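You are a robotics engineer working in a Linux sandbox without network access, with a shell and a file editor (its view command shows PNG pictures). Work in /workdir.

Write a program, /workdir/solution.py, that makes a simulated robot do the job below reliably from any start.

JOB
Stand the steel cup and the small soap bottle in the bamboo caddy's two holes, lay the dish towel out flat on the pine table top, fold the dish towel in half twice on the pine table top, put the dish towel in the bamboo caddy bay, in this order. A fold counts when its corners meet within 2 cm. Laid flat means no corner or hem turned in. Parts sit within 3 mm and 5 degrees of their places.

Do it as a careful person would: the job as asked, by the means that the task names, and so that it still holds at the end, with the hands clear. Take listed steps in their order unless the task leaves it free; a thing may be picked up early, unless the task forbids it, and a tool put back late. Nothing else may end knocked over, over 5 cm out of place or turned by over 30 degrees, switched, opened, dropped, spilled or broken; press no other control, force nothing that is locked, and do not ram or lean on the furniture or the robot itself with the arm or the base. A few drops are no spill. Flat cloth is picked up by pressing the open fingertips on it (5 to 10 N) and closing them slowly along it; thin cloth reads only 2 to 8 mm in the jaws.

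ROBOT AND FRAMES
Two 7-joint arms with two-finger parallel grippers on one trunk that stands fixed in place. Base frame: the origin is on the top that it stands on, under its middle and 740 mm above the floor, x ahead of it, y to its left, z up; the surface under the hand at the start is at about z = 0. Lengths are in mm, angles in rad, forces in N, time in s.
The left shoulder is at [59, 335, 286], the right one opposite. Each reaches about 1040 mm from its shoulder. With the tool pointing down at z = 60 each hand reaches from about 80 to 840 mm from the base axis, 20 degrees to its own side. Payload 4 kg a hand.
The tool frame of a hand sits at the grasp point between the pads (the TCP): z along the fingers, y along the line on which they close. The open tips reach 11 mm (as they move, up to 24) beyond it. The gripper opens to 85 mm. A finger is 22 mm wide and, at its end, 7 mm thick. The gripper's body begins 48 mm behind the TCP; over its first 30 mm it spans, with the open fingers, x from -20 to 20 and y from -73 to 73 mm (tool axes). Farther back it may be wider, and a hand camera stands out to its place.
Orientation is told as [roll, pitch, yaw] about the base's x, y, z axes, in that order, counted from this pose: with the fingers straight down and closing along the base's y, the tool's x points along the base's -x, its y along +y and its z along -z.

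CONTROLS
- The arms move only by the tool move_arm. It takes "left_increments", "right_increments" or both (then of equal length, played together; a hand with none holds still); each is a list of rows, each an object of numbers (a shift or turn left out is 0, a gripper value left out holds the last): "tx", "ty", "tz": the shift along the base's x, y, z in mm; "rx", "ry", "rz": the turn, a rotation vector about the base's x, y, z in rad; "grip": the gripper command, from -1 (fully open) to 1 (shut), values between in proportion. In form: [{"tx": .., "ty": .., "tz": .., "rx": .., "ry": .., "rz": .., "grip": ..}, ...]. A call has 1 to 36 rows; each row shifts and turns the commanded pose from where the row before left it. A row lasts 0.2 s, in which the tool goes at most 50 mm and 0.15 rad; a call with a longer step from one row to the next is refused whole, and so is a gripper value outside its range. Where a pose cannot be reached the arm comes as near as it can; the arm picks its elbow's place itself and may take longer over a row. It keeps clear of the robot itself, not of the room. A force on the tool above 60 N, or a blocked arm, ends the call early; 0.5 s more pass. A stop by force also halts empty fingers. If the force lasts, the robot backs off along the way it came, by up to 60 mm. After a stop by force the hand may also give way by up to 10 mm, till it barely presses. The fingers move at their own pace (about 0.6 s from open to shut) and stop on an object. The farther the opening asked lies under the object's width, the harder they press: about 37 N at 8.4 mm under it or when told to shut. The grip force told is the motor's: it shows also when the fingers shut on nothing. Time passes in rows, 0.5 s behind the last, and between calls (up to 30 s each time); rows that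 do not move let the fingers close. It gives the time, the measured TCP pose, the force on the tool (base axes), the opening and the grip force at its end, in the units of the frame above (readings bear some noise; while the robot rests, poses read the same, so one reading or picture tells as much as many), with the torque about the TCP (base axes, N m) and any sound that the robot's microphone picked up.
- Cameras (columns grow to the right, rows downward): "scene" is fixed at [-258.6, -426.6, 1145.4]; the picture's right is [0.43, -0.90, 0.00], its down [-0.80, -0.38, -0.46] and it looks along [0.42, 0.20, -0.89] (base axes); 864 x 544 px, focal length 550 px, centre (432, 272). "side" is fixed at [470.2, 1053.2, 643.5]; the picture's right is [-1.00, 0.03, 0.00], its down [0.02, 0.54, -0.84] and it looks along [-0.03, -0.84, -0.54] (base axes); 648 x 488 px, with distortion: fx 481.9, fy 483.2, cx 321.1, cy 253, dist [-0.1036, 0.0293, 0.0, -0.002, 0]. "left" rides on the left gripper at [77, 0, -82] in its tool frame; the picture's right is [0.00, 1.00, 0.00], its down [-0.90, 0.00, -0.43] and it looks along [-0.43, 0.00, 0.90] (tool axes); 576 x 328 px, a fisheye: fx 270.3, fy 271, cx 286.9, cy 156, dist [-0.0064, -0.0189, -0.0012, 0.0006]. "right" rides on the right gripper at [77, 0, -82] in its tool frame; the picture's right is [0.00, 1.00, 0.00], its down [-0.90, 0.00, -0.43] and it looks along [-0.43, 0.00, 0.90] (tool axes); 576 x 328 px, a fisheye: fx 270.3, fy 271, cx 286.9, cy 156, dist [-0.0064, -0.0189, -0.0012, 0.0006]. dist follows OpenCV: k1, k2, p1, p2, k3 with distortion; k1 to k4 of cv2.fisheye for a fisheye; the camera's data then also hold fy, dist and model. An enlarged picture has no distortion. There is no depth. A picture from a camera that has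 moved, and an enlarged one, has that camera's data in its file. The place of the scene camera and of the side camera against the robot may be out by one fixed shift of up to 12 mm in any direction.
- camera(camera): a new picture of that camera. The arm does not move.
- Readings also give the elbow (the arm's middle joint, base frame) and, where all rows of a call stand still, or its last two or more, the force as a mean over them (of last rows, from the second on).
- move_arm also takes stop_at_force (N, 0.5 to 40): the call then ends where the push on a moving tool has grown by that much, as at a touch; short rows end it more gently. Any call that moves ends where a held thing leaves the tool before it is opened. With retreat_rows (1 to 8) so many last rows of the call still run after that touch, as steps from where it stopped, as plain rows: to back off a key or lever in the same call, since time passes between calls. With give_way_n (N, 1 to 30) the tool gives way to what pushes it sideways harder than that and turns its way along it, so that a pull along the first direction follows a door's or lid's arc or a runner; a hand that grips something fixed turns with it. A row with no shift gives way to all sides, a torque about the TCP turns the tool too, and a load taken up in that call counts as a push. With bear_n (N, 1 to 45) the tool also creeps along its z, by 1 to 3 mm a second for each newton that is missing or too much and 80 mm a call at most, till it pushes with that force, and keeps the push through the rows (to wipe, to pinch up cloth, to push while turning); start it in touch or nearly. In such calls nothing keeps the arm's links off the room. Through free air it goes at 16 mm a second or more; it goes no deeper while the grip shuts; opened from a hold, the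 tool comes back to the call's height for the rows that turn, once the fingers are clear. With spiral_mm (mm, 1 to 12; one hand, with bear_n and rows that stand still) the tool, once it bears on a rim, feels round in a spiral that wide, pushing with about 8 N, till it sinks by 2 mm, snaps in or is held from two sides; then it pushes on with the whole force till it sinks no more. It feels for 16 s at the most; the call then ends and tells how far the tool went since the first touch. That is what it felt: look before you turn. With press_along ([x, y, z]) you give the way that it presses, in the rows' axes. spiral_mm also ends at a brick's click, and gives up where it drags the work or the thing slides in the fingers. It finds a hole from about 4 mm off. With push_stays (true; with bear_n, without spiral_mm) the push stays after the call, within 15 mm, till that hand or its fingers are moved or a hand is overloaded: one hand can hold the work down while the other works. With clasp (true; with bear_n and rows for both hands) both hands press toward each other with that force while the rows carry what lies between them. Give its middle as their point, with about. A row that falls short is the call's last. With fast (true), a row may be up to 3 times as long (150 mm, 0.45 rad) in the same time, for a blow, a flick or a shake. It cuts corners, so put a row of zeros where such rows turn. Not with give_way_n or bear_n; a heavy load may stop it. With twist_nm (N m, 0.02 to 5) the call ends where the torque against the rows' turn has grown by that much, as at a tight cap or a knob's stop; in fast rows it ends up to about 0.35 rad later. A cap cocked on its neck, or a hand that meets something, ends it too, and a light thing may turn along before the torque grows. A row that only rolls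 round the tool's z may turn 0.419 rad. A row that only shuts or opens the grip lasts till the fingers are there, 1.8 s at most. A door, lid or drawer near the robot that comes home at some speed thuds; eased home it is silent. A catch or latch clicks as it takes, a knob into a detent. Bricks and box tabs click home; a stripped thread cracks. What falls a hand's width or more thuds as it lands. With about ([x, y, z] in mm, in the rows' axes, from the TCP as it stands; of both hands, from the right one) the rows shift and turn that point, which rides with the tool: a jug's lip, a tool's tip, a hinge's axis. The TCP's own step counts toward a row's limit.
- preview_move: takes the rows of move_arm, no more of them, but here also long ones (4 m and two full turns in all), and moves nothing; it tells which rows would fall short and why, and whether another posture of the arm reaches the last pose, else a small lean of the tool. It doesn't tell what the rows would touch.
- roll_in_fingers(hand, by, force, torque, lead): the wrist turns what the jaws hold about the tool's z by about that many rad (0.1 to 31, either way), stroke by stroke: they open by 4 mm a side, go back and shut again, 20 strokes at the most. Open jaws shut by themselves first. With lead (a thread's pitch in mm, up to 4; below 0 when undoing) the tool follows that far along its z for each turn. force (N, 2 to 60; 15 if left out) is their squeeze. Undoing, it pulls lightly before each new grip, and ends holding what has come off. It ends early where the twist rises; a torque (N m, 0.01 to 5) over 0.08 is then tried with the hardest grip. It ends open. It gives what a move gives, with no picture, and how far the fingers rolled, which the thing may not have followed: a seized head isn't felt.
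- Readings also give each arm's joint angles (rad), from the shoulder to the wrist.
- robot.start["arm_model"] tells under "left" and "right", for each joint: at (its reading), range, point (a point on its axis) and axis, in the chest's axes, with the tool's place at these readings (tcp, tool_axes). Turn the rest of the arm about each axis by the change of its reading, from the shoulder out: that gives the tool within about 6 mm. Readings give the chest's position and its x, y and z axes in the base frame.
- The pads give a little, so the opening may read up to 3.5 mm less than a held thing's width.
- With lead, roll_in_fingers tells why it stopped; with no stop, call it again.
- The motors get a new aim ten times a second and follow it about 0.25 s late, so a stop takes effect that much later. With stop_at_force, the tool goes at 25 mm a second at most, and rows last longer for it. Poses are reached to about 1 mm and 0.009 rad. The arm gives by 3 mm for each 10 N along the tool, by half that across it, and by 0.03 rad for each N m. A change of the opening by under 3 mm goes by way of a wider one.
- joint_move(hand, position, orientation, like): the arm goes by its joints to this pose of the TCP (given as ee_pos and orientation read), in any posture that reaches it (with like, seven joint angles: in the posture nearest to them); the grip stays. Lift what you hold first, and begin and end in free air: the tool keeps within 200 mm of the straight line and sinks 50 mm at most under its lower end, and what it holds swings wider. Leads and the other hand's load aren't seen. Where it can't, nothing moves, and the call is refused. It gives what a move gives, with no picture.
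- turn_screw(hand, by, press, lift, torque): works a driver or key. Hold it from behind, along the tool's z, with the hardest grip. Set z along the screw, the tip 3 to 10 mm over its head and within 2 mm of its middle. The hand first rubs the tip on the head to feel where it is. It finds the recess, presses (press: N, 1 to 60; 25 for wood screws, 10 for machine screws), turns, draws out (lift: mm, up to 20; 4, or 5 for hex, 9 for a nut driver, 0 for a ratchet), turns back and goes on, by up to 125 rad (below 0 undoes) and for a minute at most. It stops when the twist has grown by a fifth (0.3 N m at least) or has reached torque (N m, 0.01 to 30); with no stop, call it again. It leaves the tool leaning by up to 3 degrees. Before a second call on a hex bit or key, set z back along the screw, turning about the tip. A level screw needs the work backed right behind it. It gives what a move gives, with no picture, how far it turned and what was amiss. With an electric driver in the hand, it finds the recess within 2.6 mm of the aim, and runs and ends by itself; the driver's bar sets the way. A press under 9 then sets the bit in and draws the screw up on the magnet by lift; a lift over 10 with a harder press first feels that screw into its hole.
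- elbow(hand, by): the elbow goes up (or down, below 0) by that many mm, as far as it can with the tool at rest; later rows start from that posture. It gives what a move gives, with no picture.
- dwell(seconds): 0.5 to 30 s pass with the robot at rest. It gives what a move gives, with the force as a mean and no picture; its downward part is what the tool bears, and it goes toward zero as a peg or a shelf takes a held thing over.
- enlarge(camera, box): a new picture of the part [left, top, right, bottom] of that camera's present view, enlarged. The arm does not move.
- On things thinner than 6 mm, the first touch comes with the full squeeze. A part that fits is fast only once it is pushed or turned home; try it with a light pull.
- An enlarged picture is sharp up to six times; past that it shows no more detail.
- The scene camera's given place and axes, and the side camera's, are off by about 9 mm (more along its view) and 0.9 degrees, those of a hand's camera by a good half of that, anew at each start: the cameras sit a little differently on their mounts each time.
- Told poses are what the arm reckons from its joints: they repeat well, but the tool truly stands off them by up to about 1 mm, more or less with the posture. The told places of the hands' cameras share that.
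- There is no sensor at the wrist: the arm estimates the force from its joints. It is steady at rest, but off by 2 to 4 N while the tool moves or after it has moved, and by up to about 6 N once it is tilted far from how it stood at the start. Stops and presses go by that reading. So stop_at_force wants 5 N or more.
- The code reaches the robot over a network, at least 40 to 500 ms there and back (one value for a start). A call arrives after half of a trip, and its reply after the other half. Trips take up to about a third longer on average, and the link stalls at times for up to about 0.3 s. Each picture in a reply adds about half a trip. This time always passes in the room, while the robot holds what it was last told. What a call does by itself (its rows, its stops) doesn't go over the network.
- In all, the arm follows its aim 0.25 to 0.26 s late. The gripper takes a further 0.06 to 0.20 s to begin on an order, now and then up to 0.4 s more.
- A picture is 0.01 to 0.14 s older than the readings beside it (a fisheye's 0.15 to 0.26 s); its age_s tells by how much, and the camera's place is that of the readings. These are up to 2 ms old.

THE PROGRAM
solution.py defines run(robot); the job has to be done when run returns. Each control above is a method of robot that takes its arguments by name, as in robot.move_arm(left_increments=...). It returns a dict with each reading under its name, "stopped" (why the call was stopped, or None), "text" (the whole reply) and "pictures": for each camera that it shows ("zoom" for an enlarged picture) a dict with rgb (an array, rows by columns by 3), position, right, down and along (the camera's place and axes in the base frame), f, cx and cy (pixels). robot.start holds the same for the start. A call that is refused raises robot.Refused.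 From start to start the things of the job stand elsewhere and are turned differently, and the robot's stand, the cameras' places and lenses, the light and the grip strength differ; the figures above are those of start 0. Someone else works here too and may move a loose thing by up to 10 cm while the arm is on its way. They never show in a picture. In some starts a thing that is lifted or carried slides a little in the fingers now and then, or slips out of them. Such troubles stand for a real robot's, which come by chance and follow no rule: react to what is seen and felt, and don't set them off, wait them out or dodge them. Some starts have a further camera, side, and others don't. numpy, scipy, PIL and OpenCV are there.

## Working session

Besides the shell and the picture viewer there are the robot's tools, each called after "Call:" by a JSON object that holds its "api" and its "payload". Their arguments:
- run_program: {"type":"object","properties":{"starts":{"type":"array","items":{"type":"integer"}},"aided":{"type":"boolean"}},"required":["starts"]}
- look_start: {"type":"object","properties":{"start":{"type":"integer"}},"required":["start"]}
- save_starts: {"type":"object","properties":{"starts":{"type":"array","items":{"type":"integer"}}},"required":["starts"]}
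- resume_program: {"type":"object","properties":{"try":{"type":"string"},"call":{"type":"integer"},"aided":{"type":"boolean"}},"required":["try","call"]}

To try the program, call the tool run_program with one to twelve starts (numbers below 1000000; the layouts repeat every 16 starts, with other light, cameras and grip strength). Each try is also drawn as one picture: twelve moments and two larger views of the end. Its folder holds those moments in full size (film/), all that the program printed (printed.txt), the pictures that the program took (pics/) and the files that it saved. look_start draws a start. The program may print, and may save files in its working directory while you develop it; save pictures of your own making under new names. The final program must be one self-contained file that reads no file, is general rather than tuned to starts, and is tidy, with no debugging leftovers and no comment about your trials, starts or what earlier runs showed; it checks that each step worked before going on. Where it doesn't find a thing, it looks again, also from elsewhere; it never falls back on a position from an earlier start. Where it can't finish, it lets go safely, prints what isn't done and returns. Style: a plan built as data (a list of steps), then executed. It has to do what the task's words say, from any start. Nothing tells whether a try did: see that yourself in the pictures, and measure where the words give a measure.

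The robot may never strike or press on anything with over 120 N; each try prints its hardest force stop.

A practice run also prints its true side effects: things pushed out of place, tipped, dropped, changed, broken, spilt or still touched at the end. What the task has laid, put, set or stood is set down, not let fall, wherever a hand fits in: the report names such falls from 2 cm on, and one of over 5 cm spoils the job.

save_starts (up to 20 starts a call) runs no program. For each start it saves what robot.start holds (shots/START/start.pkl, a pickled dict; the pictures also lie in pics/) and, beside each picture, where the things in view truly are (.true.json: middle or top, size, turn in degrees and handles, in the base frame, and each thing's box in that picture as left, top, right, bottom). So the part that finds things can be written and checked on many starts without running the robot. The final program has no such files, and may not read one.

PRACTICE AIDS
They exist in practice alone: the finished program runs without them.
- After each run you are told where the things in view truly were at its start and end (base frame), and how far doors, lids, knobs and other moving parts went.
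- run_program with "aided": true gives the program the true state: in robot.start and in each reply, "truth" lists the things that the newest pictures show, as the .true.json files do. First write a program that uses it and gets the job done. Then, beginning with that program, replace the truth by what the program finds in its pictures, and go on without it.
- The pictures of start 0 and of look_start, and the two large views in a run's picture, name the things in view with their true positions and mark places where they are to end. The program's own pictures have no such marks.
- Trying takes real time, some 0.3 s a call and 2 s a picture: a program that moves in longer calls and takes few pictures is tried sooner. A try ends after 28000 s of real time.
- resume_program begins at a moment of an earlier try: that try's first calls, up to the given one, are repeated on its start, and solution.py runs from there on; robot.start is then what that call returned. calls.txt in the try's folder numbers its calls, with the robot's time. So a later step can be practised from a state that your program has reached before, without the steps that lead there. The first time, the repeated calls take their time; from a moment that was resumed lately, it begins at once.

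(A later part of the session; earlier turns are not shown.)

```bash
cd /workdir; ls; ls dev tmp; wc -l dev/*.py; cat dev/b.sh; cat dev/mk.sh
```

```text
dev
pics
runs
shots
solution.py
start0
tmp
dev:
b.sh
base0.py
data.py
devlib.py
e1.py
e10.py
e11.py
e12.py
e13.py
e14.py
e15.py
e16.py
e17.py
e18.py
e19.py
e2.py
e20.py
e21.py
e22.py
e23.py
e24.py
e3.py
e4.py
e5.py
e6.py
e7.py
e8.py
e9.py
mk.sh
mock.py
mont.py
nip.py
p0_head.py
p1_motion.py
p2_view.py
p3_find.py
p4_cloth.py
p4_old.py
p5_eyes.py
p6_vessel.py
p7_old.py
p7_towel.py
p7_v2.py
xlib.py

tmp:
a.png
an11.py
b.png
b1.py
b2.py
b3.py
b4.py
cz.py
d1.pkl
dl.py
ds.py
ears.py
f1.py
f2.py
fl.py
ik.py
kin.py
lay.py
lg.py
m1.py
m2.py
m3.py
m4.py
m5.py
m6.py
m7.py
mo.pkl
mv.py
n.sh
o1.txt
o2.txt
offs.pkl
ov.py
ps.pkl
ps.py
ps2.py
ps3.py
ps4.py
ps5.py
raw.py
scenes0.png
scenes12.png
scenes16.png
scenes4.png
scenes8.png
show.py
t1.py
t10.py
t11.py
t12.py
t13.py
t14.py
t15.py
t16.py
t17.py
t18.py
t2.py
t3.py
t4.py
t5.py
t6.py
t7.py
t8.py
t9.py
tri.py
tv.py
tv2.py
tz.py
v.py
views.py
    43 dev/base0.py
    15 dev/data.py
    30 dev/devlib.py
    22 dev/e1.py
    33 dev/e10.py
    39 dev/e11.py
    15 dev/e12.py
    18 dev/e13.py
    13 dev/e14.py
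    10 dev/e15.py
    19 dev/e16.py
    16 dev/e17.py
    12 dev/e18.py
    31 dev/e19.py
    26 dev/e2.py
    13 dev/e20.py
    31 dev/e21.py
     6 dev/e22.py
     6 dev/e23.py
    45 dev/e24.py
    20 dev/e3.py
    48 dev/e4.py
    36 dev/e5.py
    21 dev/e6.py
    12 dev/e7.py
    18 dev/e8.py
    88 dev/e9.py
    43 dev/mock.py
    16 dev/mont.py
    94 dev/nip.py
   102 dev/p0_head.py
   390 dev/p1_motion.py
   216 dev/p2_view.py
   161 dev/p3_find.py
   158 dev/p4_cloth.py
   157 dev/p4_old.py
   148 dev/p5_eyes.py
   157 dev/p6_vessel.py
   287 dev/p7_old.py
   550 dev/p7_towel.py
   459 dev/p7_v2.py
    78 dev/xlib.py
  3702 total
#!/bin/bash
cd /workdir; dev/mk.sh p0_head p1_motion p2_view p3_find p4_cloth p5_eyes p6_vessel p7_towel devlib xlib "$@"
#!/bin/bash
cd /workdir; for n in "$@"; do cat dev/$n.py; echo; done > solution.py; python3 -c "import solution" && echo built; rm -rf __pycache__
```

```bash
cd /workdir; cat dev/p0_head.py dev/p1_motion.py
```

```text
"""Stow the cup and the soap bottle in the caddy, then spread, fold and stow the dish towel.

Lengths are in mm and angles in rad, in the robot's base frame.
"""
from dataclasses import dataclass, field
from itertools import combinations, product

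import cv2
import numpy as np
from scipy import ndimage
from scipy.optimize import least_squares, minimize
from scipy.spatial.transform import Rotation

HANDS = ("left", "right")
SIDES = {"left": 1.0, "right": -1.0}
UP, AHEAD = np.array([0.0, 0.0, 1.0]), np.array([1.0, 0.0])


class Trouble(Exception):
    """A step did not work out."""


# ---------------------------------------------------------------- geometry

def unit(v):
    v = np.asarray(v, float)
    return v / np.maximum(np.linalg.norm(v, axis=-1, keepdims=True), 1e-9)


def dist(a, b):
    return float(np.linalg.norm(np.subtract(a, b)))


def at(xy, z):
    return np.array([xy[0], xy[1], z], float)


def bearing(v):
    return float(np.arctan2(v[1], v[0]))


def toward(angle):
    return np.array([np.cos(angle), np.sin(angle)])


def across(v):
    return np.array([-v[1], v[0]], float)


def wrap(angle):
    return (angle + np.pi) % (2 * np.pi) - np.pi


def turn(rotvec):
    return Rotation.from_rotvec(rotvec).as_matrix()


def turn_between(a, b):
    return Rotation.from_matrix(b @ np.swapaxes(a, -1, -2)).as_rotvec()


def grip_frame(heading, lean=0.0):
    """Fingers down, the camera's side at `heading`, the fingertips swung to that side by `lean`."""
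    return turn(UP * heading) @ np.diag([1.0, -1.0, -1.0]) @ turn([0.0, lean, 0.0])


def tipped(frame, direction, angle):
    """The frame with its fingertips swung by `angle` toward a level direction."""
    return turn(at(across(unit(direction)), 0) * -angle) @ frame


@dataclass
class Pose:
    p: np.ndarray
    R: np.ndarray
    gap: float = None

    def shifted(self, by, gap=None):
        return Pose(self.p + np.asarray(by, float), self.R, gap)

    def at_height(self, z, gap=None):
        return Pose(at(self.p, z), self.R, gap)


def steps_between(a, b, stride, swing):
    spin = np.linalg.norm(turn_between(a.R, b.R))
    return max(1, int(np.ceil(dist(a.p, b.p) / stride)), int(np.ceil(spin / swing)))


def blend(a, b, count):
    spin = turn_between(a.R, b.R)
    return [Pose(a.p + (b.p - a.p) * k / count, turn(spin * k / count) @ a.R, b.gap)
            for k in range(1, count + 1)]


def densify(path, stride=45.0, swing=0.2):
    dense = [path[0]]
    for a, b in zip(path, path[1:]):
        dense += blend(a, b, steps_between(a, b, stride, swing))
    return dense


# ---------------------------------------------------------------- the arms and the room

FULL_GAP = 85.0
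MOST_TWIST = 1.9
JOINT_MARGINS = np.array([0.25, 0.25, 0.25, 0.04, 0.25, 0.2, 0.25])
HAND_BALLS = np.array([
    [0, 0, -68, 36], [0, 0, -110, 42], [0, 0, -160, 48], [0, 0, -215, 48], [0, 0, -265, 48],
    [77, 0, -86, 22], [45, 0, -115, 22], [55, 25, -165, 26], [55, -25, -165, 26],
    [0, -14, -40, 17], [0, 14, -40, 17], [0, -4, 6, 11], [0, 4, 6, 11]], float)
NO_LOAD = HAND_BALLS[0]
FINGER_SIDES = np.r_[np.zeros(len(HAND_BALLS) - 3), -1, 1, -1, 1]
MAST_BALLS = np.array([[-0.27 * max(z - 130, 0), 0, z, 45] for z in range(40, 760, 70)]
                      + [[-113, 0, 830, 75]], float)


class Chain:
    """The kinematics of one arm, for many postures at once."""

    def __init__(self, model, chest):
        self.zero = np.array(model["at"])
        self.low, self.high = np.array(model["range"]).T
        self.points = np.array(model["point"]) + chest
        self.axes = unit(model["axis"])
        self.skew = np.cross(np.eye(3), self.axes[:, None, :])
        self.tcp = np.array(model["tcp"]) + chest
        self.tool = Rotation.from_matrix(np.array(model["tool_axes"]).T).as_matrix()
        self.load = NO_LOAD

    def forward(self, q):
        change = (q - self.zero)[..., None, None]
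        local = np.eye(3) + np.sin(change) * self.skew + (1 - np.cos(change)) * (self.skew @ self.skew)
        R, shift = np.tile(np.eye(3), (len(q), 1, 1)), np.zeros((len(q), 3))
        points, axes = np.empty((2, len(q), 7, 3))
        for j, point in enumerate(self.points):
            points[:, j], axes[:, j] = R @ point + shift, R @ self.axes[j]
            R = R @ local[:, j]
            shift = points[:, j] - R @ point
        return points, axes, R @ self.tcp + shift, R @ self.tool

    def solve(self, q, pose, rounds):
        """Least-norm steps toward a pose, as the arm takes them; gives postures and misses in mm."""
        for k in range(rounds + 1):
            points, axes, tcp, R = self.forward(q)
            error = np.hstack([(pose.p - tcp) / 1000, turn_between(R, pose.R)])
            if k == rounds:
                break
            J = np.concatenate([np.cross(axes, tcp[:, None] - points) / 1000, axes], axis=2)
            gram = np.swapaxes(J, 1, 2) @ J + 2e-4 * np.eye(6)
            step = (J @ np.linalg.solve(gram, error[..., None]))[..., 0]
            q = q + step / np.maximum(1, np.abs(step).max(axis=1, keepdims=True) / 0.5)
        return q, np.linalg.norm(error * [1000, 1000, 1000, 200, 200, 200], axis=1)

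    def postures(self, pose):
        """Postures that reach a pose, with the elbow swung from one side over the top to the other."""
        shoulder, wrist = self.points[1], pose.p - dist(self.tcp, self.points[5]) * pose.R[:, 2]
        upper, fore = dist(self.points[3], shoulder), dist(self.points[5], self.points[3])
        line, span = unit(wrist - shoulder), dist(wrist, shoulder)
        along, top = (upper ** 2 - fore ** 2 + span ** 2) / (2 * span), unit(UP - line[2] * line)
        around = toward(np.linspace(-1.4, 1.4, 29)).T @ [top, np.cross(line, top)]
        elbows = shoulder + along * line + np.sqrt(max(upper ** 2 - along ** 2, 1)) * around
        q = np.tile([0, 0.6, 0, 1.5, 0, 1.0, 0], (len(elbows), 1))
        for j in range(7):
            points, axes, _, R = self.forward(q)
            have, want = ((points[:, 3] - shoulder, elbows - shoulder), (points[:, 5] - points[:, 3], wrist - points[:, 3]),
                          (R[..., 2], pose.R[:, 2]), (R[..., 0], pose.R[:, 0]))[j // 2]
            have, want = np.cross(axes[:, j], have), np.cross(axes[:, j], want)
            q[:, j] += np.arctan2((np.cross(have, want) * axes[:, j]).sum(axis=1), (have * want).sum(axis=1))
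        q, miss = self.solve(q, pose, 4)
        q = wrap(np.r_[q[miss < 1], q[miss < 1] * [1, -1, 1, 1, 1, 1, 1] + [np.pi, 0, np.pi, 0, 0, 0, 0]])
        return q[(self.slack(q) > 0) & (np.abs(q[:, 2]) < MOST_TWIST)]

    def slack(self, q):
        """How far the joints stay from where the arm begins to dodge their ends."""
        return (np.minimum(q - self.low, self.high - q) - JOINT_MARGINS).min(axis=1)

    def follow(self, q, poses):
        """The postures that the arm passes along poses (poses, postures, joints), and its worst misses."""
        trail, miss = [], 0
        for pose in poses:
            q, off = self.solve(q, pose, 2)
            trail.append(q)
            miss = np.maximum(miss, off)
        return np.array(trail), miss

    def balls(self, q, gap):
        """Balls that cover the arm and its load: middles (postures, balls, 3) and radii; the last four are the fingers."""
        points, _, tcp, R = self.forward(q)
        shoulder, elbow, wrist = points[:, 1], points[:, 3], points[:, 5]
        links = [shoulder + (elbow - shoulder) * k for k in (0.4, 0.6, 0.8, 1.0)]
        links += [elbow + (wrist - elbow) * k for k in (0.25, 0.5, 0.75, 1.0)]
        parts = np.r_[[self.load], HAND_BALLS]
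        hand = parts[:, :3] + np.reshape(gap, (-1, 1, 1)) / 2 * FINGER_SIDES[:, None] * [0, 1, 0]
        middles = np.concatenate([np.stack(links, 1), tcp[:, None] + hand @ np.swapaxes(R, 1, 2)], axis=1)
        return middles, np.r_[52, 52, 54, 58, 52, 48, 48, 54, parts[:, 3]]


@dataclass
class Room:
    """The two walls at the table, the wall cabinet with its lamp over it, and what stands on it."""
    back: float
    right: float
    things: dict = field(default_factory=dict)

    CABINET_DEPTH, CABINET_HEIGHT = 402.0, 676.0
    LAMP_FROM_WALL, LAMP_HALF, LAMP_HEIGHT = 360.0, 25.0, 660.0
    DOOR_FROM_CORNER, DOOR_FRAME = 630.0, 30.0

    def clearance(self, middles, radii, but=None):
        x, y, z = np.moveaxis(middles, -1, 0)
        under, before = self.CABINET_HEIGHT - z, self.back - self.CABINET_DEPTH - x
        beside, behind = y - self.right - self.DOOR_FRAME, x - self.back + self.DOOR_FROM_CORNER
        lamp = outside(self.LAMP_HEIGHT - z, np.abs(self.back - self.LAMP_FROM_WALL - x) - self.LAMP_HALF)
        gaps = [self.back - x, y - self.right, outside(under, before), outside(beside, behind), lamp]
        for middle, axis, half, rounding, top in (self.things[name] for name in self.things if name != but):
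            off = middles[..., :2] - middle
            level = outside(np.abs(off @ axis) - half[0], np.abs(off @ across(axis)) - half[1]) - rounding
            gaps.append(outside(level, z - top))
        free = np.min(gaps, axis=0) - radii
        free[:, :-4] = np.minimum(free[:, :-4], z[:, :-4] - radii[:-4])
        return free.min(axis=1)

    def put(self, name, middle, top, half=(0, 0), axis=(1, 0), rounding=0.0):
        self.things[name] = (np.array(middle[:2], float), np.array(axis, float), half, rounding, top)


def outside(a, b):
    """The signed distance from a corner whose faces lie at the signed distances a and b."""
    return np.hypot(np.maximum(a, 0), np.maximum(b, 0)) + np.minimum(np.maximum(a, b), 0)


def ball_gap(middles, radii, others, other_radii):
    apart = np.linalg.norm(middles[..., :, None, :] - others[..., None, :, :], axis=-1)
    return (apart - radii[:, None] - other_radii).min(axis=(-1, -2))


class Body:
    """Moves the two arms and keeps them clear of the room."""

    def __init__(self, robot):
        self.robot, self.state, self.room, self.target = robot, robot.start, None, None
        chest = np.array(robot.start["chest position"])
        self.chains = {hand: Chain(robot.start["arm_model"][hand], chest) for hand in HANDS}
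        self.random = np.random.default_rng(0)

    def pose(self, hand):
        R = Rotation.from_euler("xyz", self.state[hand + "_orientation"]).as_matrix() @ np.diag([-1.0, 1, -1])
        return Pose(np.array(self.state[hand + "_ee_pos"], float), R)

    def joints(self, hand):
        return np.array([self.state[hand + "_joint angles"]], float)

    def gap(self, hand):
        return self.state[hand + "_finger_gap"]

    def force(self, hand):
        return np.array(self.state[hand + "_wrist_force"], float)

    def call(self, control, **arguments):
        try:
            self.state = getattr(self.robot, control)(**arguments)
        except self.robot.Refused as refusal:
            raise Trouble(f"{control} was refused: {refusal}") from refusal
        return self.state["stopped"]

    def balls(self, hand):
        return self.chains[hand].balls(self.joints(hand), self.gap(hand))

    def clearance(self, hand, q, gap=None, alone=False):
        """How far an arm keeps from the room, the mast and, unless `alone`, the other arm and the thing it is after."""
        middles, radii = self.chains[hand].balls(q, self.gap(hand) if gap is None else gap)
        free = np.minimum(self.room.clearance(middles, radii, self.target if alone else None),
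                          ball_gap(middles, radii, MAST_BALLS[:, :3], MAST_BALLS[:, 3]) - 10)
        if not alone:
            free = np.minimum(free, ball_gap(middles, radii, *self.balls(other_hand(hand))) - 10)
        return free

    def gaps(self, hand, poses):
        gaps = [self.gap(hand)]
        for pose in poses:
            gaps.append(gaps[-1] if pose.gap is None else pose.gap)
        return np.array(gaps[1:], float)

    def rate(self, hand, q, path, later=()):
        """The merit of each posture for a path, and for poses to come `later`, when the other arm has moved.

        Below zero it will not do.
        """
        chain, poses = self.chains[hand], densify([*path, *later])
        trail, miss = chain.follow(q, poses)
        flat, gaps = trail.reshape(-1, 7), np.repeat(self.gaps(hand, poses), len(q))
        now = len(densify(path)) * len(q)
        free = self.clearance(hand, flat[:now], gaps[:now])
        if later:
            free = np.r_[free, self.clearance(hand, flat[now:], gaps[now:], alone=True)]
        points, _, tcp, _ = chain.forward(flat)
        own_side = SIDES[hand] * points[:, 3, 1] - np.minimum(SIDES[hand] * tcp[:, 1] - 120, 190)
        merit = np.min([free, own_side, 600 * chain.slack(flat)], axis=0).reshape(trail.shape[:2]).min(axis=0)
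        return np.minimum(np.minimum(merit, 150 - 50 * miss), 40.0)

    def best_posture(self, hand, path, later=()):
        q = self.chains[hand].postures(path[0])
        if not len(q):
            return -1000.0, None
        merit = self.rate(hand, q, path, later)
        best = np.argmax(merit - 2 * np.abs(q[:, 2]) - 2 * np.abs(q - self.joints(hand)).sum(axis=1))
        return float(merit[best]), q[best]

    def choose(self, hand, plans, enough=20.0):
        """Of plans (path, later poses, ...), the first that leaves enough room, or else the roomiest."""
        best = (0.0, None)
        for plan in plans:
            merit = self.best_posture(hand, *plan[:2])[0]
            if merit > best[0]:
                best = (merit, plan)
            if merit >= enough:
                break
        return best[1]

    def go_to_any(self, hand, poses):
        """Go to one of these poses, if possible to one of the first few by a straight move; False if to none."""
        poses = list(poses)
        for pose in poses[:32]:
            if self.can_glide(hand, [pose], (), 12.0):
                self.move({hand: [pose]}, rest=2)
                return True
        plan = self.choose(hand, (([pose], ()) for pose in poses))
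        if plan:
            self.reach(hand, *plan)
        return plan is not None

    def reach(self, hand, path, later=()):
        """Go through free air to the start of a path, in a posture that suits all of it."""
        merit, goal = self.best_posture(hand, path, later)
        if merit < 0:
            raise Trouble(f"the {hand} hand has no room at {np.round(path[0].p)}")
        if not self.can_glide(hand, path, later, min(merit, 20.0) - 3):
            self.swing(hand, goal)
        self.move({hand: path[:1]}, rest=2)

    def can_glide(self, hand, path, later, merit):
        """Whether a straight move of the tool is clear and leaves a posture that suits the path."""
        here, q = self.pose(hand), self.joints(hand)
        if np.linalg.norm(turn_between(here.R, path[0].R)) > 2.6:
            return False
        if self.rate(hand, q, [here, path[0]])[0] < max(min(merit, self.clearance(hand, q)[0] - 3), 0):
            return False
        q = self.chains[hand].follow(q, densify([here, path[0]]))[0][-1]
        return self.rate(hand, q, path, later)[0] >= max(merit, 0) and abs(q[0, 2]) < MOST_TWIST

    def swing(self, hand, goal):
        """Go by the joints to a posture; where the robot declines a way, try another."""
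        for attempt in range(6):
            try:
                for q in self.route(hand, self.joints(hand)[0], goal, detour=attempt > 0):
                    _, _, tcp, R = self.chains[hand].forward(q[None])
                    angles = Rotation.from_matrix(R[0] @ np.diag([-1.0, 1, -1])).as_euler("xyz")
                    stopped = self.call("joint_move", hand=hand, position=tcp[0].tolist(),
                                        orientation=angles.tolist(), like=q.tolist())
                    if stopped or np.abs(self.joints(hand) - q).max() > 0.35:
                        raise Trouble(f"the {hand} arm left its way: {stopped}")
                return
            except Trouble:
                if attempt == 5:
                    raise

    def route(self, hand, start, goal, detour):
        """Postures to pass on a clear way between two postures, the goal included."""
        chain, ends = self.chains[hand], np.array([start, goal])
        at_ends, lowest = self.clearance(hand, ends) - 3, min(*chain.forward(ends)[2][:, 2], 90.0) - 5

        def clear(a, b, margin, steps=12):
            trail = np.linspace(*np.broadcast_arrays(a, b), steps, axis=1).reshape(-1, 7)
            needed = np.minimum((at_ends + 12 * np.linalg.norm(trail[:, None] - ends, axis=-1)).min(axis=1), margin)
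            good = (self.clearance(hand, trail) >= needed) & (chain.forward(trail)[2][:, 2] >= lowest)
            return good.reshape(-1, steps).all(axis=1)

        if not detour and clear(ends[:1], ends[1:], 15, 24)[0]:
            return self.hops(chain, start, goal)
        for spread, count, margin in ((0.25, 100, 15), (0.5, 300, 15), (0.3, 300, 5), (0.7, 800, 5), (0.5, 800, 0)):
            vias = start + (goal - start) * self.random.random((count, 1)) + spread * self.random.normal(size=(count, 7))
            vias = np.clip(vias, chain.low + JOINT_MARGINS, chain.high - JOINT_MARGINS)
            vias = vias[clear(vias, vias, margin, 1)]
            firsts, lasts = (vias[clear(end, vias, margin)] for end in ends)
            ways = np.array([(start, a, b, goal) for a, b in product(firsts[:100], lasts[:100])]).reshape(-1, 4, 7)
            legs = np.linalg.norm(np.diff(ways, axis=1), axis=-1)
            ways = ways[np.argsort((legs + (legs > 0)).sum(axis=1))[:300]]
            for way in ways[clear(ways[:, 1], ways[:, 2], margin)]:
                if clear(way[:-1], way[1:], margin - 3, 30).all():
                    return [q for a, b in zip(way, way[1:]) if dist(a, b) for q in self.hops(chain, a, b)]
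        raise Trouble(f"the {hand} arm finds no clear way")

    @staticmethod
    def hops(chain, a, b):
        """Cuts a straight way of the joints into hops over which the tool strays little."""
        for count in range(1, 9):
            tcp = chain.forward(np.linspace(a, b, 2 * count + 1))[2]
            if np.linalg.norm(tcp[1::2] - (tcp[:-1:2] + tcp[2::2]) / 2, axis=1).max() < 45:
                break
        return list(np.linspace(a, b, count + 1)[1:])

    def lay_out(self, paths, stride=45.0, swing=0.14):
        """The poses of both hands, row by row, from where they stand."""
        poses = {hand: [self.pose(hand)] for hand in paths}
        for goals in zip(*paths.values()):
            count = max(steps_between(poses[hand][-1], goal, stride, swing) for hand, goal in zip(paths, goals))
            for hand, goal in zip(paths, goals):
                poses[hand] += blend(poses[hand][-1], goal, count)
        return poses

    def snag(self, hand, poses):
        """Why a hand cannot go along these poses, if there is a reason."""
        trail, miss = self.chains[hand].follow(self.joints(hand), poses)
        free = self.clearance(hand, trail[:, 0], self.gaps(hand, poses), alone=True)
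        if miss[0] > 8:
            return f"the {hand} hand would fall short"
        if free.min() < min(free[0], 0) - 4:
            return f"the {hand} arm would touch something near {np.round(poses[np.argmin(free)].p)}"
        return None

    def objection(self, poses):
        """Why the hands should not go along these poses, if there is a reason."""
        balls = {hand: self.balls(hand) for hand in HANDS}
        for hand, way in poses.items():
            snag = self.snag(hand, way)
            if snag:
                return snag
            trail = self.chains[hand].follow(self.joints(hand), way)[0]
            balls[hand] = self.chains[hand].balls(trail[:, 0], self.gaps(hand, way))
        apart = ball_gap(*balls["left"], *balls["right"])
        return "the arms would meet" if apart.min() < min(apart[0], 8) - 4 else None

    def move_somehow(self, choices, count=None, **options):
        """Makes the first of these moves that can be made, as far as its first `count` poses.

        Each choice lists, for each hand, paths that do equally well.
        """
        for choice in choices:
            paths = {hand: next((path for path in ways if not self.snag(hand, densify([self.pose(hand), *path]))), None)
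                     for hand, ways in choice.items()}
            if all(paths.values()) and not self.objection(self.lay_out(paths)):
                return self.move({hand: path[:count] for hand, path in paths.items()}, **options)
        raise Trouble("the arms have no room to go on")

    def move(self, paths, stride=45.0, swing=0.14, rest=0, **options):
        """Lead one hand or both through poses; tells why the move was stopped, if it was."""
        poses = self.lay_out(paths, stride, swing)
        objection = self.objection(poses)
        if objection:
            raise Trouble(objection)
        rows = {hand: [row_between(a, b) for a, b in zip(way, way[1:])] + [{"tx": 0.0}] * rest
                for hand, way in poses.items()}
        stopped = self.play(rows, **options)
        if not options:
            if stopped:
                raise Trouble(stopped)
            for hand, way in poses.items():
                if dist(self.pose(hand).p, way[-1].p) > 12:
                    raise Trouble(f"the {hand} hand fell short of {np.round(way[-1].p)}")
        return stopped

    def play(self, rows, **options):
        for first in range(0, len(next(iter(rows.values()))), 36):
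            chunk = {hand + "_increments": r[first:first + 36] for hand, r in rows.items()}
            stopped = self.call("move_arm", **chunk, **options)
            if stopped:
                return stopped
        return None

    def set_gap(self, hands, gap):
        self.play({hand: [{"grip": grip_for(gap)}] for hand in hands})


def row_between(a, b):
    row = dict(zip(("tx", "ty", "tz", "rx", "ry", "rz"), np.r_[b.p - a.p, turn_between(a.R, b.R)].tolist()))
    return row if b.gap is None else {**row, "grip": grip_for(b.gap)}


def tip_reach(gap):
    """How far the fingertips reach beyond the TCP."""
    return 11 + 13.5 * np.sqrt(1 - np.clip(gap / FULL_GAP, 0, 1) ** 2)


def grip_for(gap):
    return float(np.clip(1 - 2 * gap / FULL_GAP, -1, 1))


def other_hand(hand):
    return HANDS[1 - HANDS.index(hand)]
```

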